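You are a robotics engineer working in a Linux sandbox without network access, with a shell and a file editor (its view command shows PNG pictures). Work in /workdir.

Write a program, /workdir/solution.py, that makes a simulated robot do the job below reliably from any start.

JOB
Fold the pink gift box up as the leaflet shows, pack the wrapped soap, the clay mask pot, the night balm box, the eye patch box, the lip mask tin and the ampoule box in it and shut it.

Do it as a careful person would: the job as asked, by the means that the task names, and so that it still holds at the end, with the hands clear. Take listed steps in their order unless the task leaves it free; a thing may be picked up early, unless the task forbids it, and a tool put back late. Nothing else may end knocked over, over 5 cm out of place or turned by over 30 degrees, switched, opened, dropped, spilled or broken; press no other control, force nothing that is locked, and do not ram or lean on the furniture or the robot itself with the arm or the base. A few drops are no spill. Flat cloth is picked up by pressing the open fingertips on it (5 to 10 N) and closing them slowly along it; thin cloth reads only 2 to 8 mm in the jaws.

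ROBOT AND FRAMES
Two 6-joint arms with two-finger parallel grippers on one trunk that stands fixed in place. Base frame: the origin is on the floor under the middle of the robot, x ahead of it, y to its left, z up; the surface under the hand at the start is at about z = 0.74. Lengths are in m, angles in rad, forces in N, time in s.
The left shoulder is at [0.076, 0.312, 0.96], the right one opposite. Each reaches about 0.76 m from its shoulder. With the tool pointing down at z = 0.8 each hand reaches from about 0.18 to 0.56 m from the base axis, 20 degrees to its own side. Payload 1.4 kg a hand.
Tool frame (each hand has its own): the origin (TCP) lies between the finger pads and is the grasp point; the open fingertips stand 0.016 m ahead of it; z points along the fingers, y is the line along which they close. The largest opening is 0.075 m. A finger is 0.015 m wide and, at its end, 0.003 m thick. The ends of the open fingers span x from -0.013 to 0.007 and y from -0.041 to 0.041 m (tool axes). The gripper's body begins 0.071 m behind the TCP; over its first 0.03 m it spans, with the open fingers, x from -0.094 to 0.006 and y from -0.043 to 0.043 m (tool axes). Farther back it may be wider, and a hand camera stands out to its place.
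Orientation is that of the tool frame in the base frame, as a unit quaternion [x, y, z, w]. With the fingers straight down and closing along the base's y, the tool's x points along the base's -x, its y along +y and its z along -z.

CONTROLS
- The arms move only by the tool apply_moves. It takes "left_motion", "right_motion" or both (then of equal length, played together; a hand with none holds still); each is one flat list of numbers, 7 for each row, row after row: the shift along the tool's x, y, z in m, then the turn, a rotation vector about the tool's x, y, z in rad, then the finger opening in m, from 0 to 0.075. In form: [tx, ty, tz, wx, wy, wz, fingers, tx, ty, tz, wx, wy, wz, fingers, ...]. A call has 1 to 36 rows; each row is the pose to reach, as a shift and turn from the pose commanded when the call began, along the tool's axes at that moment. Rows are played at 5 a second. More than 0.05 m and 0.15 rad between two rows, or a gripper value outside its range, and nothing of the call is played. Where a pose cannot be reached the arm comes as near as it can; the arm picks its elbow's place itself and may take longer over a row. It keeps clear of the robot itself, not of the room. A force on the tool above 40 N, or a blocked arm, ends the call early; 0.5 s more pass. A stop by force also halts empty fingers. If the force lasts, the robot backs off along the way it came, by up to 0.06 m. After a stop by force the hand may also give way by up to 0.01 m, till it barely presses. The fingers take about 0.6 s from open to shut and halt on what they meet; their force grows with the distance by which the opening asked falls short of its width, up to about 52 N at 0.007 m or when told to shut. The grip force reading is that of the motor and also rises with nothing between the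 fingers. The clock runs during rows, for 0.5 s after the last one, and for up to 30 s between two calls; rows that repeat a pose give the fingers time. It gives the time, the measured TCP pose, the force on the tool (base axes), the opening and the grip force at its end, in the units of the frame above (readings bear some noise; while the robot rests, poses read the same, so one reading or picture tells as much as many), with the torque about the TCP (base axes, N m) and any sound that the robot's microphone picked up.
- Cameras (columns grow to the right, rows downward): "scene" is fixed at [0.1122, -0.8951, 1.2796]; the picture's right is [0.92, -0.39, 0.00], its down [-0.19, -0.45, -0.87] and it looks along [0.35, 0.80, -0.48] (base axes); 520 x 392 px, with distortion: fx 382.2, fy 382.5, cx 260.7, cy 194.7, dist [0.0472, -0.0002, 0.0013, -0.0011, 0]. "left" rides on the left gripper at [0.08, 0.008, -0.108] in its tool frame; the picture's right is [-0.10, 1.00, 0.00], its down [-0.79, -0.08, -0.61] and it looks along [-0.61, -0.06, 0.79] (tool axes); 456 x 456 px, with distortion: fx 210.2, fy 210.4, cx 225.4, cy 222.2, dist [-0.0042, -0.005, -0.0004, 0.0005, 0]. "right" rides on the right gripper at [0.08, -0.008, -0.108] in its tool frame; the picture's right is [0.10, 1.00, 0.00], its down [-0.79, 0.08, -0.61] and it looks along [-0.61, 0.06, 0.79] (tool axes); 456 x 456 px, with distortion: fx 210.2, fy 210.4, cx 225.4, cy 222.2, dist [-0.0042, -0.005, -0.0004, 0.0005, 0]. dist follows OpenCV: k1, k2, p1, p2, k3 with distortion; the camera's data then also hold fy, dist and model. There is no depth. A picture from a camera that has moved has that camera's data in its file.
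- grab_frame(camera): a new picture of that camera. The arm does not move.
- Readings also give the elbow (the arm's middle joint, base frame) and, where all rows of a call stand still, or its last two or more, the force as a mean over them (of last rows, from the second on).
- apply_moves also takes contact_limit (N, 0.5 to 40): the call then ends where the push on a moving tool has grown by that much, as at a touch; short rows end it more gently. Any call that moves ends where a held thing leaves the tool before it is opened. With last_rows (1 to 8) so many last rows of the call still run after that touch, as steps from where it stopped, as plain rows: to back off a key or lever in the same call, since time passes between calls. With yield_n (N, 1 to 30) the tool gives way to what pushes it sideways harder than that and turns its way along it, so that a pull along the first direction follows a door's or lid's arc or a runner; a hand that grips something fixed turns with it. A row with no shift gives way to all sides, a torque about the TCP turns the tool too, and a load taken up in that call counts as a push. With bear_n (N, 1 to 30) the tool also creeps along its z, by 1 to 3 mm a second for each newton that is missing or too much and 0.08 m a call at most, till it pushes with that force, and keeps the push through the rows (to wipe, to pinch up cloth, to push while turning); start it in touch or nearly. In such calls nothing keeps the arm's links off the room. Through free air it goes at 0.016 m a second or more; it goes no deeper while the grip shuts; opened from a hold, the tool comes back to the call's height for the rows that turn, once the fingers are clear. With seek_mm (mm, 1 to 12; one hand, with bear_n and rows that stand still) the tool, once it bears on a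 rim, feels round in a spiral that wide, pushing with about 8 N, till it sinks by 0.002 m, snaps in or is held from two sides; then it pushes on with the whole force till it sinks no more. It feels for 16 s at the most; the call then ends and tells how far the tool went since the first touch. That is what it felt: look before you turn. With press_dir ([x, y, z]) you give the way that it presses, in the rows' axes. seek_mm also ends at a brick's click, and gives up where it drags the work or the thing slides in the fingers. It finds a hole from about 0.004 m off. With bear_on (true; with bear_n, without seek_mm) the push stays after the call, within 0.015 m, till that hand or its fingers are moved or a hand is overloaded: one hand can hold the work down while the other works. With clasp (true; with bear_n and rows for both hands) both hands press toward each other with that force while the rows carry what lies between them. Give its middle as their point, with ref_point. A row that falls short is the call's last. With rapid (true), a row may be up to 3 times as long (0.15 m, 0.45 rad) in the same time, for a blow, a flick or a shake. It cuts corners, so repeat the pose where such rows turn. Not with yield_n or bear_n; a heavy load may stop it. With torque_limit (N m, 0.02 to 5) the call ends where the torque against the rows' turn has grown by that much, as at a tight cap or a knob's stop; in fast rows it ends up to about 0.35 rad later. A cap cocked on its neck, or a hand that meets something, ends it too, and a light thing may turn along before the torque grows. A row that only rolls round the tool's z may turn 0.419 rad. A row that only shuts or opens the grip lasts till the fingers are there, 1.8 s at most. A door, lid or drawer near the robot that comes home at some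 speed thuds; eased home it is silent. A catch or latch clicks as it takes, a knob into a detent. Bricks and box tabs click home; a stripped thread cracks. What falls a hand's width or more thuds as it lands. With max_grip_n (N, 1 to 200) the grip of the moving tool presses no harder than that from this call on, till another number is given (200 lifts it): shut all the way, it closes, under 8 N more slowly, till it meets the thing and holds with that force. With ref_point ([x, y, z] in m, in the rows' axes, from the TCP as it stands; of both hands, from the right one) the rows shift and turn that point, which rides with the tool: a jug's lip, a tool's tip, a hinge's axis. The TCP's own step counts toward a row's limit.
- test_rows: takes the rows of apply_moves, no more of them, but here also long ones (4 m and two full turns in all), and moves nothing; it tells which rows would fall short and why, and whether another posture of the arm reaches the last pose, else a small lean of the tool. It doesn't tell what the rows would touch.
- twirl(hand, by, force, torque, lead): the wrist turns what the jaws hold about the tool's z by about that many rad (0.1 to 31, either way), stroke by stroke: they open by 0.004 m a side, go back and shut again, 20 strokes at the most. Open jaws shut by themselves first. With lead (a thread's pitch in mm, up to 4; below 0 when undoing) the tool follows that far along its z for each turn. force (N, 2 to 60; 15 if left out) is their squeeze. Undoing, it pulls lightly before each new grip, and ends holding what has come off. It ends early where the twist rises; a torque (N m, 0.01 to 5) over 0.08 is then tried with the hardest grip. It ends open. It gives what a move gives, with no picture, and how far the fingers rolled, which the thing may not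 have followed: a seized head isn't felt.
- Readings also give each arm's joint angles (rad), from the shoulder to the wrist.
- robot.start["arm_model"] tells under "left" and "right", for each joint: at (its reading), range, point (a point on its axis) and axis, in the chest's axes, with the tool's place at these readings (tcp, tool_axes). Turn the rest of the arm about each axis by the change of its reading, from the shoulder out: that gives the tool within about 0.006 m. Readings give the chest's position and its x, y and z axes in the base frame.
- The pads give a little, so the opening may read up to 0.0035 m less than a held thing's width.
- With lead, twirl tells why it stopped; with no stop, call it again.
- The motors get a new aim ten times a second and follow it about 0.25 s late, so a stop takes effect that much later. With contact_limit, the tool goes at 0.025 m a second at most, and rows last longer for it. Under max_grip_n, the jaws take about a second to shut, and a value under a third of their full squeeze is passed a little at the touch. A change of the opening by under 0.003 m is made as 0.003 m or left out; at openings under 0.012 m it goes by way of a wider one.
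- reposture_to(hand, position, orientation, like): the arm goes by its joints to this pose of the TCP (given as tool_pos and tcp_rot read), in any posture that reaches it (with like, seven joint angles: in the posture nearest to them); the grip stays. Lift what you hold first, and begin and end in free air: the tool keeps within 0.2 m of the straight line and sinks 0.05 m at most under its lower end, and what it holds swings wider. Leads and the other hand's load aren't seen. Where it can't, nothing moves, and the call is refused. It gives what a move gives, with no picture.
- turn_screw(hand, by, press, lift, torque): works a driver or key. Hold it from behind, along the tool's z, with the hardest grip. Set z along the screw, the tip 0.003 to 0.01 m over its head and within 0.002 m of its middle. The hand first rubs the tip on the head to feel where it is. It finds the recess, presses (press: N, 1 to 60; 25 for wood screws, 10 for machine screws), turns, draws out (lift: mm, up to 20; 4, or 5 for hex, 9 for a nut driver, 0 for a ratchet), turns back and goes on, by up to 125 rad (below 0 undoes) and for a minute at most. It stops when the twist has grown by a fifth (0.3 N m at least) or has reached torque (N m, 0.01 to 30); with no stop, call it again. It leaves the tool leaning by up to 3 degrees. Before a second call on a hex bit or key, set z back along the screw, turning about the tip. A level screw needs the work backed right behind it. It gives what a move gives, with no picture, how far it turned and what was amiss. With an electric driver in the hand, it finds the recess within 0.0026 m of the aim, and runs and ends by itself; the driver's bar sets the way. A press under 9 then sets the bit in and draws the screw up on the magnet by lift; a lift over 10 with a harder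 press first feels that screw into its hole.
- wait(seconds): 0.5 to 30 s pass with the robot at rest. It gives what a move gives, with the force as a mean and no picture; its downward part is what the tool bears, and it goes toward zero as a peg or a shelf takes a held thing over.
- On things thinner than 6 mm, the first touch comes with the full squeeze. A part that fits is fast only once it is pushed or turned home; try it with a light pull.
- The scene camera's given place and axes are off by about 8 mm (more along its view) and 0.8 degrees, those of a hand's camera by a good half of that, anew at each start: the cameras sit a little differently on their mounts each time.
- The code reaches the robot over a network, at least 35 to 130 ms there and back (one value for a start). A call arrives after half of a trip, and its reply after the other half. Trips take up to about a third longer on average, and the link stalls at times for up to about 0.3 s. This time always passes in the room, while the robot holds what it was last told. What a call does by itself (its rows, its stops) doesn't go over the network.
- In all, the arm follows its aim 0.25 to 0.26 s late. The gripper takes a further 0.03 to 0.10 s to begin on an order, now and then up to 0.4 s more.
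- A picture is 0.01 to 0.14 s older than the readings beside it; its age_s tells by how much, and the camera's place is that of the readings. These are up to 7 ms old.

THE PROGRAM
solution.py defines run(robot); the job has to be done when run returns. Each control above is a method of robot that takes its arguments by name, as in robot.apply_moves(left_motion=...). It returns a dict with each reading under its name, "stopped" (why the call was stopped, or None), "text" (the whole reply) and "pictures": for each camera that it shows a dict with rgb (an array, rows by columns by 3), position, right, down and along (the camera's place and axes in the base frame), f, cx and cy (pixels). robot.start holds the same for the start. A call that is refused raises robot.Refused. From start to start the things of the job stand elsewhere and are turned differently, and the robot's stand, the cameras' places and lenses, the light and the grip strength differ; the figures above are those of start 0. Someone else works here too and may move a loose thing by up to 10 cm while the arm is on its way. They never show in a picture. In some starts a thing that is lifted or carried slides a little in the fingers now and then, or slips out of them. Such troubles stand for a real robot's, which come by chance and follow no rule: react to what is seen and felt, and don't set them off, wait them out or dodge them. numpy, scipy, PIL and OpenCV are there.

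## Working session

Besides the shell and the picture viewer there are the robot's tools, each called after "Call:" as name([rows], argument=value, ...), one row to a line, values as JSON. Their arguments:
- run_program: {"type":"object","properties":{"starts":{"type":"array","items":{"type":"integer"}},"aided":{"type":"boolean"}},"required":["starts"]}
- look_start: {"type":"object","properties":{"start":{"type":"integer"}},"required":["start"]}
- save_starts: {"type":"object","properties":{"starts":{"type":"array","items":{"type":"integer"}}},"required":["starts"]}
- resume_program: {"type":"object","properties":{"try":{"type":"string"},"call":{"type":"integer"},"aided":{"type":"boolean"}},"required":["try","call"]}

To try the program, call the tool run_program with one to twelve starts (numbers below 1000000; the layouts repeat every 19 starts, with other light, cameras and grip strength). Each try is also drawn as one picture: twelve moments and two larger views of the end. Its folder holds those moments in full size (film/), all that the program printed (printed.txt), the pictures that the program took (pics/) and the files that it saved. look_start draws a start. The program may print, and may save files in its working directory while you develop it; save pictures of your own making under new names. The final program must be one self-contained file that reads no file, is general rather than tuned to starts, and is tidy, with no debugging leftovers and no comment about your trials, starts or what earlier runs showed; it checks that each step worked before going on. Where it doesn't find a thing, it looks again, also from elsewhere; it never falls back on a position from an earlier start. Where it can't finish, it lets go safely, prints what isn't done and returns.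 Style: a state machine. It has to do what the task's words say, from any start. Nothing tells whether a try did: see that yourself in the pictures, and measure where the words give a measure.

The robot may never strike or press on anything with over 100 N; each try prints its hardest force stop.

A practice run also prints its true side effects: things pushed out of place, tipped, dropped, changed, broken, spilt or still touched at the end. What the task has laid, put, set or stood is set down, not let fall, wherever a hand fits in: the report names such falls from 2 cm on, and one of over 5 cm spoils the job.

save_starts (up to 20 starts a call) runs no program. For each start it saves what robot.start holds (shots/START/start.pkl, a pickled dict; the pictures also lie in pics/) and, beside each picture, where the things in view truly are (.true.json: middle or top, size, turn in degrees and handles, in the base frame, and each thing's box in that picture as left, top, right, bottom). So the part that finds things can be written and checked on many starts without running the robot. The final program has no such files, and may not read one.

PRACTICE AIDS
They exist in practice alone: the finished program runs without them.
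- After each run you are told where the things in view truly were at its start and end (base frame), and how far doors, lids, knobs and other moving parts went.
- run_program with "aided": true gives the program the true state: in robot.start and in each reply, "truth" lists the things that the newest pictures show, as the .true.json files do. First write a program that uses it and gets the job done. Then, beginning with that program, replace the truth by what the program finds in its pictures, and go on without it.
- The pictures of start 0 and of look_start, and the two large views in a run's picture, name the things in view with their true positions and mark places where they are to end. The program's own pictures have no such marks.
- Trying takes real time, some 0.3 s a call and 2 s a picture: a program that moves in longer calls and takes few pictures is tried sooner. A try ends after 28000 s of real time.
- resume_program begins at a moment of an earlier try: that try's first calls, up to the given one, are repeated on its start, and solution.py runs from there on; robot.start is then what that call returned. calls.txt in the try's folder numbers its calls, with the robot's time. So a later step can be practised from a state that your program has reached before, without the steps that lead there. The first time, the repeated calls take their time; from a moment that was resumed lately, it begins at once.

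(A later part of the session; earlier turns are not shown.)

Call:
run_program(starts=[0,19,38,18,37], aided=true)

```text
start 0: the program ran to its end; ended at 37 s after 24 calls; force stops 0; side effects: gift box is still touched; picture: runs/007_start0/film.png
truly, at the start (base frame, m): pink gift box middle [0.423, -0.202, 0.741], turned -176.0 degrees; wrapped soap middle [0.517, 0.177, 0.755], turned -103.0 degrees; pink gift box inside top [0.423, -0.203, 0.742], turned -176.0 degrees; clay mask pot middle [0.505, 0.088, 0.755], turned -86.0 degrees; night balm box middle [0.585, 0.077, 0.755], turned -104.0 degrees; eye patch box middle [0.438, 0.188, 0.754], turned -94.0 degrees; lip mask tin middle [0.426, 0.099, 0.753], turned -107.0 degrees; ampoule box middle [0.597, 0.166, 0.753], turned -95.0 degrees; pink gift box right front ear middle [0.294, -0.11, 0.741], turned to -0.0 degrees (shut 90.0, open 0.0); pink gift box inner wall middle [0.411, -0.045, 0.741], turned to -0.0 degrees (shut 90.0, open 0.0); pink gift box wall top middle [0.414, -0.073, 0.741], turned to -0.0 degrees (shut 90.0, open 0.0); pink gift box front wall middle [0.416, -0.101, 0.741], turned to -0.0 degrees (shut 90.0, open 0.0); pink gift box right side middle [0.301, -0.211, 0.741], turned to 0.0 degrees (shut 90.0, open 0.0); pink gift box right back ear middle [0.309, -0.31, 0.741], turned to 0.0 degrees (shut 90.0, open 0.0); pink gift box left front ear middle [0.537, -0.092, 0.741], turned to -0.0 degrees (shut 90.0, open 0.0); pink gift box back wall middle [0.43, -0.302, 0.741], turned to -0.0 degrees (shut 90.0, open 0.0)
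truly, at the end (base frame, m): pink gift box middle [0.424, -0.204, 0.741], turned -176.0 degrees; wrapped soap middle [0.517, 0.177, 0.755], turned -103.0 degrees; pink gift box inside top [0.425, -0.205, 0.742], turned -176.0 degrees; clay mask pot middle [0.505, 0.088, 0.755], turned -86.0 degrees; night balm box middle [0.585, 0.077, 0.755], turned -104.0 degrees; eye patch box middle [0.438, 0.188, 0.754], turned -94.0 degrees; lip mask tin middle [0.426, 0.099, 0.753], turned -107.0 degrees; ampoule box middle [0.597, 0.166, 0.753], turned -95.0 degrees; pink gift box front wall middle [0.417, -0.103, 0.741], turned to 0.0 degrees (shut 90.0, open 0.0); pink gift box wall top middle [0.415, -0.075, 0.741], turned to -0.0 degrees (shut 90.0, open 0.0); pink gift box inner wall middle [0.414, -0.047, 0.741], turned to -0.0 degrees (shut 90.0, open 0.0); pink gift box right side middle [0.303, -0.212, 0.741], turned to -0.0 degrees (shut 90.0, open 0.0); pink gift box left front ear middle [0.539, -0.094, 0.741], turned to 0.0 degrees (shut 90.0, open 0.0); pink gift box left side middle [0.546, -0.195, 0.741], turned to 0.0 degrees (shut 90.0, open 0.0); pink gift box right back ear middle [0.31, -0.312, 0.741], turned to 0.6 degrees (shut 90.0, open 0.0); pink gift box right front ear middle [0.296, -0.111, 0.741], turned to 0.0 degrees (shut 90.0, open 0.0)
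truly, parts that move: pink gift box right front ear turns from 90 (shut) to 0 (open) degrees: -0 at the start, -0 to -0 on the way, 0 at the end; pink gift box inner wall turns from 90 (shut) to 0 (open) degrees: -0 at the start, -0 to -0 on the way, -0 at the end; pink gift box wall top turns from 90 (shut) to 0 (open) degrees: -0 at the start, -0 to -0 on the way, -0 at the end; pink gift box front wall turns from 90 (shut) to 0 (open) degrees: -0 at the start, -0 to -0 on the way, 0 at the end; pink gift box right side turns from 90 (shut) to 0 (open) degrees: 0 at the start, -0.1 to 0 on the way, -0 at the end; pink gift box right back ear turns from 90 (shut) to 0 (open) degrees: 0 at the start, 0 to 0.6 on the way, 0.6 at the end; pink gift box left front ear turns from 90 (shut) to 0 (open) degrees: -0 at the start, -0 to -0 on the way, 0 at the end; pink gift box back wall turns from 90 (shut) to 0 (open) degrees: -0 at the start, -0 to -0 on the way, -0 at the end
ip [ 447.5 -140.6  742.7] err [-1.3 -0.5  0. ] F [0.7, -0.2, 1.3] w 0.0  stopped:stopped in row 9 (left hand): the force on the tool changed by as much box [0.423, -0.202, 0.741] -176.0 tilt 0 
#4  l: tip [ 447.2 -140.6  740.8] err [-1.5 -0.5  6.1] F [-5.5, 4.9, 9.8] w 0.0  box [0.423, -0.203, 0.741] -176.0 tilt 0 
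#5 touch r: tip [ 297.1 -231.1  757.2] err [-5.   1.4 -0. ] F [-1.0, -3.8, 4.9] w 74.9  stopped:stopped in row 8 (right hand): the force on the tool changed by as muc box [0.424, -0.203, 0.741] -176.0 tilt 0 
table at [ 0.2614 -0.232   0.7414]
#6  r: tip [ 312.5 -229.7  756.7] err [-9.7  1.4 -1.2] F [-9.5, -4.1, 21.6] w 74.9  box [0.424, -0.203, 0.741] -176.0 tilt 0 right back ear=1;
[-148.1071  -18.3409    1.3872]
#9  r: tip [ 315.6 -229.6  759.4] err [-6.6  1.5 -2.1] F [0.7, -0.9, -3.1] w 74.9  box [0.424, -0.203, 0.741] -176.0 tilt 0 right back ear=1;
[-144.8289  -18.5629    3.9059]
#10  r: tip [ 321.  -228.5  766. ] err [-1.8  2.5  0.8] F [-0.5, -1.1, -3.9] w 74.9  box [0.424, -0.203, 0.741] -176.0 tilt 0 right back ear=1;
[-139.0649  -17.8143    9.6384]
#11  r: tip [ 322.1 -228.8  769.3] err [-1.5  2.2  0.5] F [0.0, 0.1, -3.7] w 74.9  box [0.424, -0.203, 0.741] -176.0 tilt 0 right back ear=1;
[-137.9952  -18.1395   12.9475]
#12  r: tip [ 322.9 -229.2  772.5] err [-1.8  1.7  0.2] F [0.0, -0.3, -4.8] w 74.9  box [0.424, -0.203, 0.741] -176.0 tilt 0 right back ear=1;
[-137.225   -18.5944   16.1475]
#15  r: tip [ 327.  -228.1  780. ] err [-0.7  2.6  1.1] F [0.5, -0.7, -3.7] w 74.9  box [0.424, -0.203, 0.741] -176.0 tilt 0 right back ear=1;
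[-132.9662  -17.8352   23.5591]
#16  r: tip [ 333.8 -228.2  788.6] err [-0.6  2.1  1. ] F [0.0, 0.1, -2.9] w 74.9  box [0.424, -0.203, 0.741] -176.0 tilt 0 right back ear=1;
[-126.2143  -18.2956   32.1891]
#17  r: tip [ 342.1 -227.7  794.9] err [-1.   2.   0.6] F [0.5, -0.3, -3.5] w 74.9  box [0.424, -0.203, 0.741] -176.0 tilt 0 right back ear=1;
[-117.9063  -18.325    38.4982]
#18  r: tip [ 363.4 -225.6  801.6] err [-0.6  2.6  1.7] F [-4.3, 0.0, 1.7] w 74.9  box [0.424, -0.203, 0.741] -176.0 tilt 0 right back ear=1;
[-96.4263 -17.7175  45.119 ]
#21  r: tip [ 379.7 -224.4  793.4] err [-5.2  2.3 -0.9] F [-3.5, 0.6, 1.2] w 74.9  box [0.424, -0.203, 0.741] -176.0 tilt 0 right back ear=1;
[-80.4028 -17.6799  37.6028]
#22  r: tip [ 312.3 -229.6  833.3] err [2.1 2.3 1.9] F [2.7, -0.6, -1.4] w 74.9  box [0.424, -0.203, 0.741] -176.0 tilt 0 right back ear=1;
box [0.424, -0.203, 0.741] -176.0 tilt 0 right back ear=1;

start 19: the program ran to its end; ended at 35 s after 24 calls; force stops 0; side effects: gift box is still touched; picture: runs/007_start19/film.png
truly, at the start (base frame, m): pink gift box middle [0.423, -0.202, 0.741], turned -176.0 degrees; wrapped soap middle [0.517, 0.177, 0.755], turned -103.0 degrees; pink gift box inside top [0.423, -0.203, 0.742], turned -176.0 degrees; clay mask pot middle [0.505, 0.088, 0.755], turned -86.0 degrees; night balm box middle [0.585, 0.077, 0.755], turned -104.0 degrees; eye patch box middle [0.438, 0.188, 0.754], turned -94.0 degrees; lip mask tin middle [0.426, 0.099, 0.753], turned -107.0 degrees; ampoule box middle [0.597, 0.166, 0.753], turned -95.0 degrees; pink gift box right front ear middle [0.294, -0.11, 0.741], turned to -0.0 degrees (shut 90.0, open 0.0); pink gift box right side middle [0.301,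 -0.211, 0.741], turned to 0.0 degrees (shut 90.0, open 0.0); pink gift box wall top middle [0.414, -0.073, 0.741], turned to -0.0 degrees (shut 90.0, open 0.0); pink gift box front wall middle [0.416, -0.101, 0.741], turned to -0.0 degrees (shut 90.0, open 0.0); pink gift box inner wall middle [0.411, -0.045, 0.741], turned to -0.0 degrees (shut 90.0, open 0.0); pink gift box right back ear middle [0.309, -0.31, 0.741], turned to 0.0 degrees (shut 90.0, open 0.0); pink gift box back wall middle [0.43, -0.302, 0.741], turned to -0.0 degrees (shut 90.0, open 0.0); pink gift box left front ear middle [0.537, -0.092, 0.741], turned to -0.0 degrees (shut 90.0, open 0.0)
truly, at the end (base frame, m): pink gift box middle [0.429, -0.203, 0.741], turned -176.0 degrees; wrapped soap middle [0.517, 0.177, 0.755], turned -103.0 degrees; pink gift box inside top [0.43, -0.204, 0.742], turned -176.0 degrees; clay mask pot middle [0.505, 0.088, 0.755], turned -86.0 degrees; night balm box middle [0.585, 0.077, 0.755], turned -104.0 degrees; eye patch box middle [0.438, 0.188, 0.754], turned -94.0 degrees; lip mask tin middle [0.426, 0.099, 0.753], turned -107.0 degrees; ampoule box middle [0.597, 0.166, 0.753], turned -95.0 degrees; pink gift box front wall middle [0.422, -0.102, 0.741], turned to 0.0 degrees (shut 90.0, open 0.0); pink gift box wall top middle [0.42, -0.074, 0.741], turned to -0.0 degrees (shut 90.0, open 0.0); pink gift box right side middle [0.308, -0.211, 0.741], turned to 0.0 degrees (shut 90.0, open 0.0); pink gift box inner wall middle [0.418, -0.046, 0.741], turned to -0.0 degrees (shut 90.0, open 0.0); pink gift box left front ear middle [0.544, -0.093, 0.741], turned to 0.0 degrees (shut 90.0, open 0.0); pink gift box right back ear middle [0.315, -0.311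, 0.741], turned to 0.0 degrees (shut 90.0, open 0.0); pink gift box left side middle [0.551, -0.194, 0.741], turned to 0.0 degrees (shut 90.0, open 0.0); pink gift box right front ear middle [0.301, -0.11, 0.741], turned to 0.0 degrees (shut 90.0, open 0.0)
truly, parts that move: pink gift box right front ear turns from 90 (shut) to 0 (open) degrees: -0 at the start, -0 to -0 on the way, 0 at the end; pink gift box right side turns from 90 (shut) to 0 (open) degrees: 0 at the start, 0 to 0 on the way, 0 at the end; pink gift box wall top turns from 90 (shut) to 0 (open) degrees: -0 at the start, -0 to -0 on the way, -0 at the end; pink gift box front wall turns from 90 (shut) to 0 (open) degrees: -0 at the start, -0 to -0 on the way, 0 at the end; pink gift box inner wall turns from 90 (shut) to 0 (open) degrees: -0 at the start, -0 to -0 on the way, -0 at the end; pink gift box right back ear turns from 90 (shut) to 0 (open) degrees: 0 at the start, 0 to 0 on the way, 0 at the end; pink gift box back wall turns from 90 (shut) to 0 (open) degrees: -0 at the start, -0 to -0 on the way, -0 at the end; pink gift box left front ear turns from 90 (shut) to 0 (open) degrees: -0 at the start, -0 to -0 on the way, 0 at the end
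.6 -139.9  755. ] err [-0.2  0.2  3. ] F [-0.5, -0.1, 1.3] w 0.0 r: tip [ 302.9 -234.4  755.5] err [-2.7 -2.1 -0.6] F [-0.6, -0.1, 2.6] w 75.0  box [0.423, -0.202, 0.741] -176.0 tilt 0 
#3 touch l: tip [ 449.  -139.7  742.6] err [0.3 0.3 0. ] F [-3.2, 2.9, 1.9] w 0.0  stopped:stopped in row 10 (left hand): the force on the tool changed by as muc box [0.423, -0.202, 0.741] -176.0 tilt 0 
#4  l: tip [ 448.3 -139.8  740.9] err [-0.5  0.3  6.4] F [-5.9, 6.8, 9.1] w 0.0  box [0.423, -0.202, 0.741] -176.0 tilt 0 
#5 touch r: tip [ 301.8 -233.9  743.7] err [-3.8 -1.7 -0. ] F [2.9, -0.9, 4.0] w 75.0  stopped:stopped in row 10 (right hand): the force on the tool changed by as mu box [0.423, -0.202, 0.741] -176.0 tilt 0 
table at [ 0.2629 -0.235   0.7401]
#6  r: tip [ 314.4 -233.   742.2] err [-11.2  -2.1  -1.9] F [-5.4, -0.7, 4.5] w 75.0  box [0.424, -0.203, 0.741] -176.0 tilt 0 
[-149.4642  -21.7006   -0.3599]
#9  r: tip [ 319.5 -232.7  744.8] err [-6.3 -1.9 -3.1] F [0.6, -1.0, -3.5] w 75.0  box [0.429, -0.202, 0.741] -176.0 tilt 0 
[-144.314   -21.8219    1.4476]
#10  r: tip [ 324.6 -231.9  749.7] err [-1.6 -1.1 -1.8] F [-0.1, -0.2, -4.0] w 75.0  box [0.429, -0.203, 0.741] -176.0 tilt 0 
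[-139.0396  -21.4318    5.7114]
#11  r: tip [ 325.  -231.9  752.4] err [-2.  -1.2 -2.6] F [-0.5, -0.5, -3.1] w 75.0  box [0.429, -0.203, 0.741] -176.0 tilt 0 
[-138.6406  -21.4597    8.4114]
#12  r: tip [ 326.3 -232.   755.8] err [-1.8 -1.3 -2.7] F [-0.4, 0.8, -3.3] w 75.0  box [0.429, -0.203, 0.741] -176.0 tilt 0 
[-137.3507  -21.6501   11.8114]
#15  r: tip [ 329.8 -231.6  763. ] err [-1.3 -1.2 -2.2] F [-0.4, -0.9, -2.2] w 75.0  box [0.429, -0.203, 0.741] -176.0 tilt 0 
[-133.8314  -21.4952   19.0114]
#16  r: tip [ 336.3 -231.2  772.1] err [-1.5 -1.2 -1.8] F [-0.2, 0.4, -2.8] w 75.0  box [0.429, -0.203, 0.741] -176.0 tilt 0 
[-127.3183  -21.4935   28.114 ]
#17  r: tip [ 345.9 -230.6  779.5] err [-0.6 -1.2 -1. ] F [-1.3, 1.0, -0.1] w 75.0  box [0.429, -0.203, 0.741] -176.0 tilt 0 
[-117.683   -21.5094   35.3013]
#18  r: tip [ 367.4 -229.   785.1] err [-0.  -1.1 -1.1] F [-3.9, 0.0, 1.5] w 75.0  box [0.429, -0.203, 0.741] -176.0 tilt 0 
[-96.1238 -21.4131  40.9013]
#21  r: tip [ 388.3 -227.3  779.8] err [-0.1 -0.9 -0.7] F [-4.6, -0.9, 1.6] w 75.0  box [0.429, -0.203, 0.741] -176.0 tilt 0 
[-75.1561 -21.1751  35.6013]
#22  r: tip [ 315.4 -232.8  818.1] err [ 1.8 -1.1 -1. ] F [3.4, 0.8, -1.1] w 75.0  box [0.429, -0.203, 0.741] -176.0 tilt 0 
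box [0.429, -0.203, 0.741] -176.0 tilt 0

start 38: the program ran to its end; ended at 45 s after 25 calls; force stops 0; side effects: none; picture: runs/007_start38/film.png
truly, at the start (base frame, m): pink gift box middle [0.423, -0.202, 0.741], turned -176.0 degrees; wrapped soap middle [0.517, 0.177, 0.755], turned -103.0 degrees; pink gift box inside top [0.423, -0.203, 0.742], turned -176.0 degrees; clay mask pot middle [0.505, 0.088, 0.755], turned -86.0 degrees; night balm box middle [0.585, 0.077, 0.755], turned -104.0 degrees; eye patch box middle [0.438, 0.188, 0.754], turned -94.0 degrees; lip mask tin middle [0.426, 0.099, 0.753], turned -107.0 degrees; ampoule box middle [0.597, 0.166, 0.753], turned -95.0 degrees; pink gift box right front ear middle [0.294, -0.11, 0.741], turned to -0.0 degrees (shut 90.0, open 0.0); pink gift box right side middle [0.301, -0.211, 0.741], turned to 0.0 degrees (shut 90.0, open 0.0); pink gift box wall top middle [0.414, -0.073, 0.741], turned to -0.0 degrees (shut 90.0, open 0.0); pink gift box inner wall middle [0.411, -0.045, 0.741], turned to -0.0 degrees (shut 90.0, open 0.0); pink gift box front wall middle [0.416, -0.101, 0.741], turned to -0.0 degrees (shut 90.0, open 0.0); pink gift box right back ear middle [0.309, -0.31, 0.741], turned to 0.0 degrees (shut 90.0, open 0.0); pink gift box left front ear middle [0.537, -0.092, 0.741], turned to -0.0 degrees (shut 90.0, open 0.0); pink gift box back wall middle [0.43, -0.302, 0.741], turned to -0.0 degrees (shut 90.0, open 0.0)
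truly, at the end (base frame, m): pink gift box middle [0.423, -0.202, 0.741], turned -176.0 degrees; wrapped soap middle [0.517, 0.177, 0.755], turned -103.0 degrees; pink gift box inside top [0.423, -0.203, 0.742], turned -176.0 degrees; clay mask pot middle [0.505, 0.088, 0.755], turned -86.0 degrees; night balm box middle [0.585, 0.077, 0.755], turned -104.0 degrees; eye patch box middle [0.438, 0.188, 0.754], turned -94.0 degrees; lip mask tin middle [0.426, 0.099, 0.753], turned -107.0 degrees; ampoule box middle [0.597, 0.166, 0.753], turned -95.0 degrees; pink gift box front wall middle [0.416, -0.101, 0.741], turned to -0.0 degrees (shut 90.0, open 0.0); pink gift box wall top middle [0.414, -0.073, 0.741], turned to -0.0 degrees (shut 90.0, open 0.0); pink gift box inner wall middle [0.411, -0.045, 0.741], turned to -0.0 degrees (shut 90.0, open 0.0); pink gift box right side middle [0.301, -0.211, 0.741], turned to 0.0 degrees (shut 90.0, open 0.0); pink gift box left front ear middle [0.537, -0.092, 0.741], turned to -0.0 degrees (shut 90.0, open 0.0); pink gift box left side middle [0.545, -0.193, 0.741], turned to 0.0 degrees (shut 90.0, open 0.0); pink gift box right back ear middle [0.309, -0.31, 0.741], turned to 0.0 degrees (shut 90.0, open 0.0); pink gift box right front ear middle [0.294, -0.11, 0.741], turned to -0.0 degrees (shut 90.0, open 0.0)
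truly, parts that move: pink gift box right front ear turns from 90 (shut) to 0 (open) degrees: -0 at the start, -0 to -0 on the way, -0 at the end; pink gift box right side turns from 90 (shut) to 0 (open) degrees: 0 at the start, 0 to 0 on the way, 0 at the end; pink gift box wall top turns from 90 (shut) to 0 (open) degrees: -0 at the start, -0 to -0 on the way, -0 at the end; pink gift box inner wall turns from 90 (shut) to 0 (open) degrees: -0 at the start, -0 to -0 on the way, -0 at the end; pink gift box front wall turns from 90 (shut) to 0 (open) degrees: -0 at the start, -0 to -0 on the way, -0 at the end; pink gift box right back ear turns from 90 (shut) to 0 (open) degrees: 0 at the start, 0 to 0 on the way, 0 at the end; pink gift box left front ear turns from 90 (shut) to 0 (open) degrees: -0 at the start, -0 to -0 on the way, -0 at the end; pink gift box back wall turns from 90 (shut) to 0 (open) degrees: -0 at the start, -0 to -0 on the way, -0 at the end
9] err [-3.3  4.8 91.9] F [0.5, 0.4, 2.4] w 0.0  box [0.423, -0.202, 0.741] -176.0 tilt 0 
#3 touch l: tip [ 446.8 -140.   793.6] err [-2.   0.1 61.6] F [0.2, 0.4, 2.1] w 0.0  box [0.423, -0.202, 0.741] -176.0 tilt 0 
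#4  l: tip [ 446.6 -139.6  784.6] err [-2.1  0.5 60.6] F [-1.7, 2.3, 1.9] w 0.0  box [0.423, -0.202, 0.741] -176.0 tilt 0 
  !! reach right 0.11113524668682438 [ 0.1381  1.1168  3.0543 -1.5359  1.6148  1.6232]
#5 touch r: tip [ 264.  -230.   842.9] err [ -2.9   4.9 110.9] F [0.8, 0.3, 1.7] w 0.0  box [0.423, -0.202, 0.741] -176.0 tilt 0 
table at [ 0.2638 -0.228   0.8429]
  !! reach right 0.11469291007529696 [ 0.1261 -0.7374  3.0268  0.1548  1.607   1.614 ]
#7  r: tip [ 287.  -227.6  871.8] err [ 0.1  5.9 28.9] F [-1.6, -0.8, -2.6] w 0.0  box [0.423, -0.202, 0.741] -176.0 tilt 0 
[-137.5991  -14.0902  131.7575]
#10  r: tip [ 287.6 -226.7  875.2] err [ 0.5  6.9 28.7] F [-1.7, -2.0, -1.5] w 0.0  box [0.423, -0.202, 0.741] -176.0 tilt 0 
[-136.9198  -13.2052  135.1778]
#11  r: tip [ 288.4 -228.2  878.7] err [ 0.9  5.4 28.5] F [0.0, 1.1, -3.1] w 0.0  box [0.423, -0.202, 0.741] -176.0 tilt 0 
[-136.2135  -14.7233  138.6702]
#12  r: tip [ 289.5 -227.6  882.2] err [ 1.2  5.9 28.5] F [0.2, 0.0, -3.6] w 0.0  box [0.423, -0.202, 0.741] -176.0 tilt 0 
[-135.0718  -14.1933  142.1738]
#13  r: tip [ 290.1 -226.9  886.2] err [ 0.7  6.5 29. ] F [0.1, -0.1, -2.5] w 0.0  box [0.423, -0.202, 0.741] -176.0 tilt 0 
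[-134.4423  -13.5873  146.1742]
#16  r: tip [ 292.9 -226.7  893.8] err [ 0.4  6.5 29.9] F [-1.4, -0.5, -3.5] w 0.0  box [0.423, -0.202, 0.741] -176.0 tilt 0 
[-131.6352  -13.5831  153.7742]
#17  r: tip [ 299.3 -225.3  901.6] err [ 0.1  7.4 29. ] F [-1.7, -1.1, -2.7] w 0.0  box [0.423, -0.202, 0.741] -176.0 tilt 0 
[-125.1507  -12.6247  161.5778]
#18  r: tip [ 306.2 -224.6  906.4] err [-1.6  7.5 27.1] F [-2.0, -0.9, -2.8] w 0.0  box [0.423, -0.202, 0.741] -176.0 tilt 0 
[-118.1478  -12.4498  166.3678]
#19  r: tip [ 324.6 -222.8  908.3] err [-4.2  7.8 23.5] F [-3.4, 0.1, -1.8] w 0.0  box [0.423, -0.202, 0.741] -176.0 tilt 0 
[-99.7308 -11.9082 168.321 ]
#22  r: tip [ 346.2 -222.   903.5] err [-3.5  7.2 24.3] F [-3.3, -0.4, -1.4] w 0.0  box [0.423, -0.202, 0.741] -176.0 tilt 0 
[-78.1014 -12.5608 163.5282]
  !! reach right 0.04795093565928692 [ 0.1327 -0.705   3.0543  0.0047  1.6113  1.6191]
#23  r: tip [ 274.4 -230.9  844.2] err [-0.5  3.5 29.2] F [2.2, -0.6, 0.6] w 0.0  box [0.423, -0.202, 0.741] -176.0 tilt 0 
box [0.423, -0.202, 0.741] -176.0 tilt 0

start 18: the program ran to its end; ended at 38 s after 24 calls; force stops 0; side effects: gift box is still touched; picture: runs/007_start18/film.png
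truly, at the start (base frame, m): pink gift box middle [0.317, -0.258, 0.741], turned -176.0 degrees; wrapped soap middle [0.478, 0.129, 0.755], turned -105.0 degrees; pink gift box inside top [0.317, -0.26, 0.742], turned -176.0 degrees; clay mask pot middle [0.462, 0.04, 0.755], turned -88.0 degrees; night balm box middle [0.541, 0.027, 0.755], turned -106.0 degrees; eye patch box middle [0.399, 0.143, 0.754], turned -96.0 degrees; lip mask tin middle [0.384, 0.054, 0.753], turned -109.0 degrees; ampoule box middle [0.557, 0.115, 0.753], turned -97.0 degrees; pink gift box inner wall middle [0.307, -0.102, 0.741], turned to -0.0 degrees (shut 90.0, open 0.0); pink gift box wall top middle [0.309, -0.129, 0.741], turned to -0.0 degrees (shut 90.0, open 0.0); pink gift box front wall middle [0.311, -0.158, 0.741], turned to -0.0 degrees (shut 90.0, open 0.0); pink gift box right front ear middle [0.189, -0.165, 0.741], turned to -0.0 degrees (shut 90.0, open 0.0); pink gift box left front ear middle [0.432, -0.149, 0.741], turned to -0.0 degrees (shut 90.0, open 0.0); pink gift box right side middle [0.195, -0.266, 0.741], turned to -0.0 degrees (shut 90.0, open 0.0); pink gift box left side middle [0.439, -0.251, 0.741], turned to 0.0 degrees (shut 90.0, open 0.0); goods tray middle [0.47, 0.085, 0.747], turned -100.0 degrees
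truly, at the end (base frame, m): pink gift box middle [0.31, -0.261, 0.741], turned -178.0 degrees; wrapped soap middle [0.478, 0.129, 0.755], turned -105.0 degrees; pink gift box inside top [0.31, -0.262, 0.742], turned -178.0 degrees; clay mask pot middle [0.462, 0.04, 0.755], turned -88.0 degrees; night balm box middle [0.541, 0.027, 0.755], turned -106.0 degrees; eye patch box middle [0.399, 0.143, 0.754], turned -96.0 degrees; lip mask tin middle [0.384, 0.054, 0.753], turned -109.0 degrees; ampoule box middle [0.557, 0.115, 0.753], turned -97.0 degrees; pink gift box front wall middle [0.306, -0.161, 0.741], turned to -0.0 degrees (shut 90.0, open 0.0); pink gift box wall top middle [0.305, -0.132, 0.741], turned to 0.0 degrees (shut 90.0, open 0.0); pink gift box left side middle [0.432, -0.257, 0.741], turned to -0.0 degrees (shut 90.0, open 0.0); pink gift box right side middle [0.188, -0.266, 0.741], turned to -0.0 degrees (shut 90.0, open 0.0); pink gift box inner wall middle [0.304, -0.104, 0.741], turned to 0.0 degrees (shut 90.0, open 0.0); pink gift box left back ear middle [0.435, -0.357, 0.741], turned to 0.0 degrees (shut 90.0, open 0.0); pink gift box left front ear middle [0.428, -0.155, 0.741], turned to 0.0 degrees (shut 90.0, open 0.0); pink gift box back wall middle [0.314, -0.362, 0.741], turned to -0.0 degrees (shut 90.0, open 0.0)
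truly, parts that move: pink gift box inner wall turns from 90 (shut) to 0 (open) degrees: -0 at the start, -0 to -0 on the way, 0 at the end; pink gift box wall top turns from 90 (shut) to 0 (open) degrees: -0 at the start, -0 to -0 on the way, 0 at the end; pink gift box front wall turns from 90 (shut) to 0 (open) degrees: -0 at the start, -0 to -0 on the way, -0 at the end; pink gift box right front ear turns from 90 (shut) to 0 (open) degrees: -0 at the start, -0 to -0 on the way, 0 at the end; pink gift box left front ear turns from 90 (shut) to 0 (open) degrees: -0 at the start, -0 to -0 on the way, 0 at the end; pink gift box right side turns from 90 (shut) to 0 (open) degrees: -0 at the start, -0 to -0 on the way, -0 at the end; pink gift box left side turns from 90 (shut) to 0 (open) degrees: 0 at the start, 0 to 0.9 on the way, -0 at the end; pink gift box left back ear turns from 90 (shut) to 0 (open) degrees: 0 at the start, 0 to 0 on the way, 0 at the end
317, -0.258, 0.741] -176.0 tilt 0 
#2  l: tip [ 281.1 -200.2  755.8] err [-1.8  0.   3.8] F [-0.3, -0.3, 1.7] w 0.0 r: tip [ 475.6 -268.2  754.1] err [-2.4 -1.4  2.1] F [-1.2, 0.4, 3.0] w 0.0  box [0.317, -0.258, 0.741] -176.0 tilt 0 
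#3 touch l: tip [ 282.4 -201.3  737.2] err [-0.5 -1.1 -0. ] F [-3.1, 5.8, 1.2] w 0.0  stopped:stopped in row 11 (left hand): the force on the tool changed by as muc box [0.317, -0.259, 0.741] -176.0 tilt 0 
#4  l: tip [ 282.2 -201.   734.7] err [-0.7 -0.7  5.5] F [-3.9, 7.5, 8.9] w 0.0  box [0.317, -0.259, 0.741] -176.0 tilt 0 
#5 touch r: tip [ 475.3 -268.2  740.1] err [-2.7 -1.4 -0.1] F [6.3, 0.8, 1.6] w 0.0  stopped:stopped in row 11 (right hand): the force on the tool changed by as mu box [0.318, -0.26, 0.741] -176.0 tilt 0 
table at [ 0.4733 -0.2683  0.7401]
#6  r: tip [ 472.4 -268.4  738.8] err [14.3 -0.2 -1.3] F [7.4, 0.8, 4.4] w 0.0  box [0.318, -0.26, 0.741] -176.0 tilt 0 
[152.2641 -21.1573  -1.2905]
#9  r: tip [ 471.9 -268.4  739.3] err [14.  -0.2 -4.4] F [7.6, 0.4, -0.7] w 0.0  box [0.318, -0.26, 0.741] -176.0 tilt 0 
[151.7654 -21.1255  -0.7904]
#10  r: tip [ 469.4 -269.   741.4] err [12.  -0.8 -6. ] F [6.3, 0.5, -2.9] w 0.0  box [0.317, -0.26, 0.741] -177.0 tilt 0 left side=1;
[149.2992 -21.5873   1.3187]
#11  r: tip [ 455.3 -270.5  746.1] err [-1.3 -2.2 -4.9] F [3.9, 1.0, -2.6] w 0.0  box [0.31, -0.261, 0.741] -178.0 tilt 0 
[135.1307 -22.0548   6.0974]
#12  r: tip [ 454.7 -270.3  748.4] err [-0.8 -1.9 -6.1] F [1.8, 0.4, -2.2] w 0.0  box [0.31, -0.261, 0.741] -178.0 tilt 0 
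[134.5461 -21.8135   8.3974]
#15  r: tip [ 451.2 -270.5  756.2] err [-1.2 -1.9 -4.9] F [6.2, -0.1, -1.2] w 0.0  box [0.31, -0.261, 0.741] -178.0 tilt 0 
[131.0408 -21.7728  16.1974]
#16  r: tip [ 444.6 -270.6  765.2] err [-1.1 -1.5 -4.6] F [6.7, 0.7, -1.3] w 0.0  box [0.31, -0.261, 0.741] -178.0 tilt 0 
[124.4499 -21.4121  25.1974]
#17  r: tip [ 435.1 -271.6  771.8] err [-2.  -1.9 -4.7] F [5.7, 0.0, -1.7] w 0.0  box [0.31, -0.261, 0.741] -178.0 tilt 0 
[114.8394 -21.7444  31.8054]
#18  r: tip [ 411.3 -273.2  778.3] err [-4.8 -2.1 -3.8] F [5.0, 1.1, -2.0] w 0.0  box [0.31, -0.261, 0.741] -178.0 tilt 0 
[ 91.0256 -21.6878  38.3265]
#21  r: tip [ 390.7 -274.   773.6] err [-4.5 -1.4 -2.9] F [5.0, 0.0, -1.6] w 0.0  box [0.31, -0.261, 0.741] -178.0 tilt 0 
[ 70.4199 -21.0534  33.6266]
#22  r: tip [ 471.5 -268.5  814.4] err [ 1.5 -1.1 -0.6] F [-6.5, -1.0, 0.5] w 0.0  box [0.31, -0.261, 0.741] -178.0 tilt 0 
box [0.31, -0.261, 0.741] -178.0 tilt 0

start 37: the program ran to its end; ended at 34 s after 24 calls; force stops 0; side effects: none; picture: runs/007_start37/film.png
truly, at the start (base frame, m): pink gift box middle [0.317, -0.258, 0.741], turned -176.0 degrees; wrapped soap middle [0.478, 0.129, 0.755], turned -105.0 degrees; pink gift box inside top [0.317, -0.26, 0.742], turned -176.0 degrees; clay mask pot middle [0.462, 0.04, 0.755], turned -88.0 degrees; night balm box middle [0.541, 0.027, 0.755], turned -106.0 degrees; eye patch box middle [0.399, 0.143, 0.754], turned -96.0 degrees; lip mask tin middle [0.384, 0.054, 0.753], turned -109.0 degrees; ampoule box middle [0.557, 0.115, 0.753], turned -97.0 degrees; pink gift box inner wall middle [0.307, -0.102, 0.741], turned to -0.0 degrees (shut 90.0, open 0.0); pink gift box wall top middle [0.309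, -0.129, 0.741], turned to -0.0 degrees (shut 90.0, open 0.0); pink gift box front wall middle [0.311, -0.158, 0.741], turned to -0.0 degrees (shut 90.0, open 0.0); pink gift box right front ear middle [0.189, -0.165, 0.741], turned to -0.0 degrees (shut 90.0, open 0.0); pink gift box left front ear middle [0.432, -0.149, 0.741], turned to -0.0 degrees (shut 90.0, open 0.0); pink gift box right side middle [0.195, -0.266, 0.741], turned to -0.0 degrees (shut 90.0, open 0.0); pink gift box left side middle [0.439, -0.251, 0.741], turned to 0.0 degrees (shut 90.0, open 0.0); pink gift box back wall middle [0.324, -0.359, 0.741], turned to -0.0 degrees (shut 90.0, open 0.0)
truly, at the end (base frame, m): pink gift box middle [0.317, -0.258, 0.741], turned -176.0 degrees; wrapped soap middle [0.478, 0.129, 0.755], turned -105.0 degrees; pink gift box inside top [0.317, -0.26, 0.742], turned -176.0 degrees; clay mask pot middle [0.462, 0.04, 0.755], turned -88.0 degrees; night balm box middle [0.541, 0.027, 0.755], turned -106.0 degrees; eye patch box middle [0.399, 0.143, 0.754], turned -96.0 degrees; lip mask tin middle [0.384, 0.054, 0.753], turned -109.0 degrees; ampoule box middle [0.557, 0.115, 0.753], turned -97.0 degrees; pink gift box inner wall middle [0.307, -0.102, 0.741], turned to -0.0 degrees (shut 90.0, open 0.0); pink gift box wall top middle [0.309, -0.129, 0.741], turned to -0.0 degrees (shut 90.0, open 0.0); pink gift box front wall middle [0.311, -0.158, 0.741], turned to -0.0 degrees (shut 90.0, open 0.0); pink gift box left side middle [0.439, -0.251, 0.741], turned to 0.0 degrees (shut 90.0, open 0.0); pink gift box left front ear middle [0.432, -0.149, 0.741], turned to -0.0 degrees (shut 90.0, open 0.0); pink gift box left back ear middle [0.445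, -0.35, 0.741], turned to 0.0 degrees (shut 90.0, open 0.0); pink gift box right side middle [0.195, -0.266, 0.741], turned to -0.0 degrees (shut 90.0, open 0.0); pink gift box back wall middle [0.324, -0.359, 0.741], turned to -0.0 degrees (shut 90.0, open 0.0)
truly, parts that move: pink gift box inner wall turns from 90 (shut) to 0 (open) degrees: -0 at the start, -0 to -0 on the way, -0 at the end; pink gift box wall top turns from 90 (shut) to 0 (open) degrees: -0 at the start, -0 to -0 on the way, -0 at the end; pink gift box front wall turns from 90 (shut) to 0 (open) degrees: -0 at the start, -0 to -0 on the way, -0 at the end; pink gift box right front ear turns from 90 (shut) to 0 (open) degrees: -0 at the start, -0 to -0 on the way, -0 at the end; pink gift box left front ear turns from 90 (shut) to 0 (open) degrees: -0 at the start, -0 to -0 on the way, -0 at the end; pink gift box right side turns from 90 (shut) to 0 (open) degrees: -0 at the start, -0 to -0 on the way, -0 at the end; pink gift box left side turns from 90 (shut) to 0 (open) degrees: 0 at the start, 0 to 0 on the way, 0 at the end; pink gift box back wall turns from 90 (shut) to 0 (open) degrees: -0 at the start, -0 to -0 on the way, -0 at the end
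452.1 -242.2  776.9] err [-25.9  24.6  25.4] F [-1.1, 0.8, 1.8] w 0.0  box [0.317, -0.258, 0.741] -176.0 tilt 0 
#3 touch l: tip [ 267.4 -105.2  774.2] err [-15.5  95.1  22.2] F [0.5, -0.2, 3.8] w 0.0  stopped:stopped in row 4 (left hand): the force on the tool changed by as much box [0.317, -0.258, 0.741] -176.0 tilt 0 
#4  l: tip [ 266.  -104.7  773.1] err [-16.9  95.5  29.1] F [4.9, -2.8, 16.1] w 0.0  box [0.317, -0.258, 0.741] -176.0 tilt 0 
#5 touch r: tip [ 452.4 -242.1  776.5] err [-25.5  24.7  25. ] F [-0.3, 0.8, 0.8] w 0.0  stopped:stopped in row 3 (right hand): the force on the tool changed by as muc box [0.317, -0.258, 0.741] -176.0 tilt 0 
table at [ 0.4505 -0.2422  0.7769]
#6  r: tip [ 430.2 -244.   787.6] err [-27.7  24.2  11.2] F [8.5, 0.2, -1.3] w 0.0  box [0.317, -0.258, 0.741] -176.0 tilt 0 
[111.9962   6.1026  48.0486]
#9  r: tip [ 431.6 -243.6  790.9] err [-26.3  24.6  10.8] F [4.5, 0.8, -2.7] w 0.0  box [0.317, -0.258, 0.741] -176.0 tilt 0 
[113.3464   6.4443  51.3036]
#10  r: tip [ 431.5 -243.8  793.8] err [-25.8  24.5  10.1] F [4.1, 0.5, -1.9] w 0.0  box [0.317, -0.258, 0.741] -176.0 tilt 0 
[113.2629   6.2504  54.1929]
#11  r: tip [ 430.2 -244.1  798.3] err [-26.4  24.2  11. ] F [4.7, 0.6, -0.2] w 0.0  box [0.317, -0.258, 0.741] -176.0 tilt 0 
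[111.9451   6.0418  58.6929]
#12  r: tip [ 429.3 -243.   801.8] err [-26.2  25.4  11. ] F [3.1, -0.3, -1.1] w 0.0  box [0.317, -0.258, 0.741] -176.0 tilt 0 
[111.123    7.1558  62.1933]
#15  r: tip [ 426.4 -244.2  806.7] err [-26.   24.4   9.3] F [8.1, -0.1, -1.7] w 0.0  box [0.317, -0.258, 0.741] -176.0 tilt 0 
[108.1462   6.1684  67.0934]
#16  r: tip [ 418.9 -244.8  815.4] err [-26.8  24.3   9.3] F [4.7, 0.2, -1.4] w 0.0  box [0.317, -0.258, 0.741] -176.0 tilt 0 
[100.6227   6.0856  75.7933]
#17  r: tip [ 408.9 -245.2  822.4] err [-28.1  24.5   9.6] F [7.6, 0.2, -0.4] w 0.0  box [0.317, -0.258, 0.741] -176.0 tilt 0 
[90.6252  6.3732 82.8267]
#18  r: tip [ 386.8 -246.4  828.5] err [-29.2  24.7  10.1] F [6.7, 1.5, -0.4] w 0.0  box [0.317, -0.258, 0.741] -176.0 tilt 0 
[68.5349  6.7132 88.9485]
#21  r: tip [ 365.9 -247.7  822.9] err [-29.2  24.9  10.2] F [5.8, -0.2, -0.5] w 0.0  box [0.317, -0.258, 0.741] -176.0 tilt 0 
[47.5939  6.843  83.349 ]
  !! reach right 0.017734537855227387 [0.0778 1.2187 0.5925 1.5359 1.5687 0.0076]
#22  r: tip [ 444.8 -241.5  829. ] err [-25.2  25.8  14.5] F [-7.5, -1.5, -0.2] w 0.0  box [0.317, -0.258, 0.741] -176.0 tilt 0 
box [0.317, -0.258, 0.741] -176.0 tilt 0
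```

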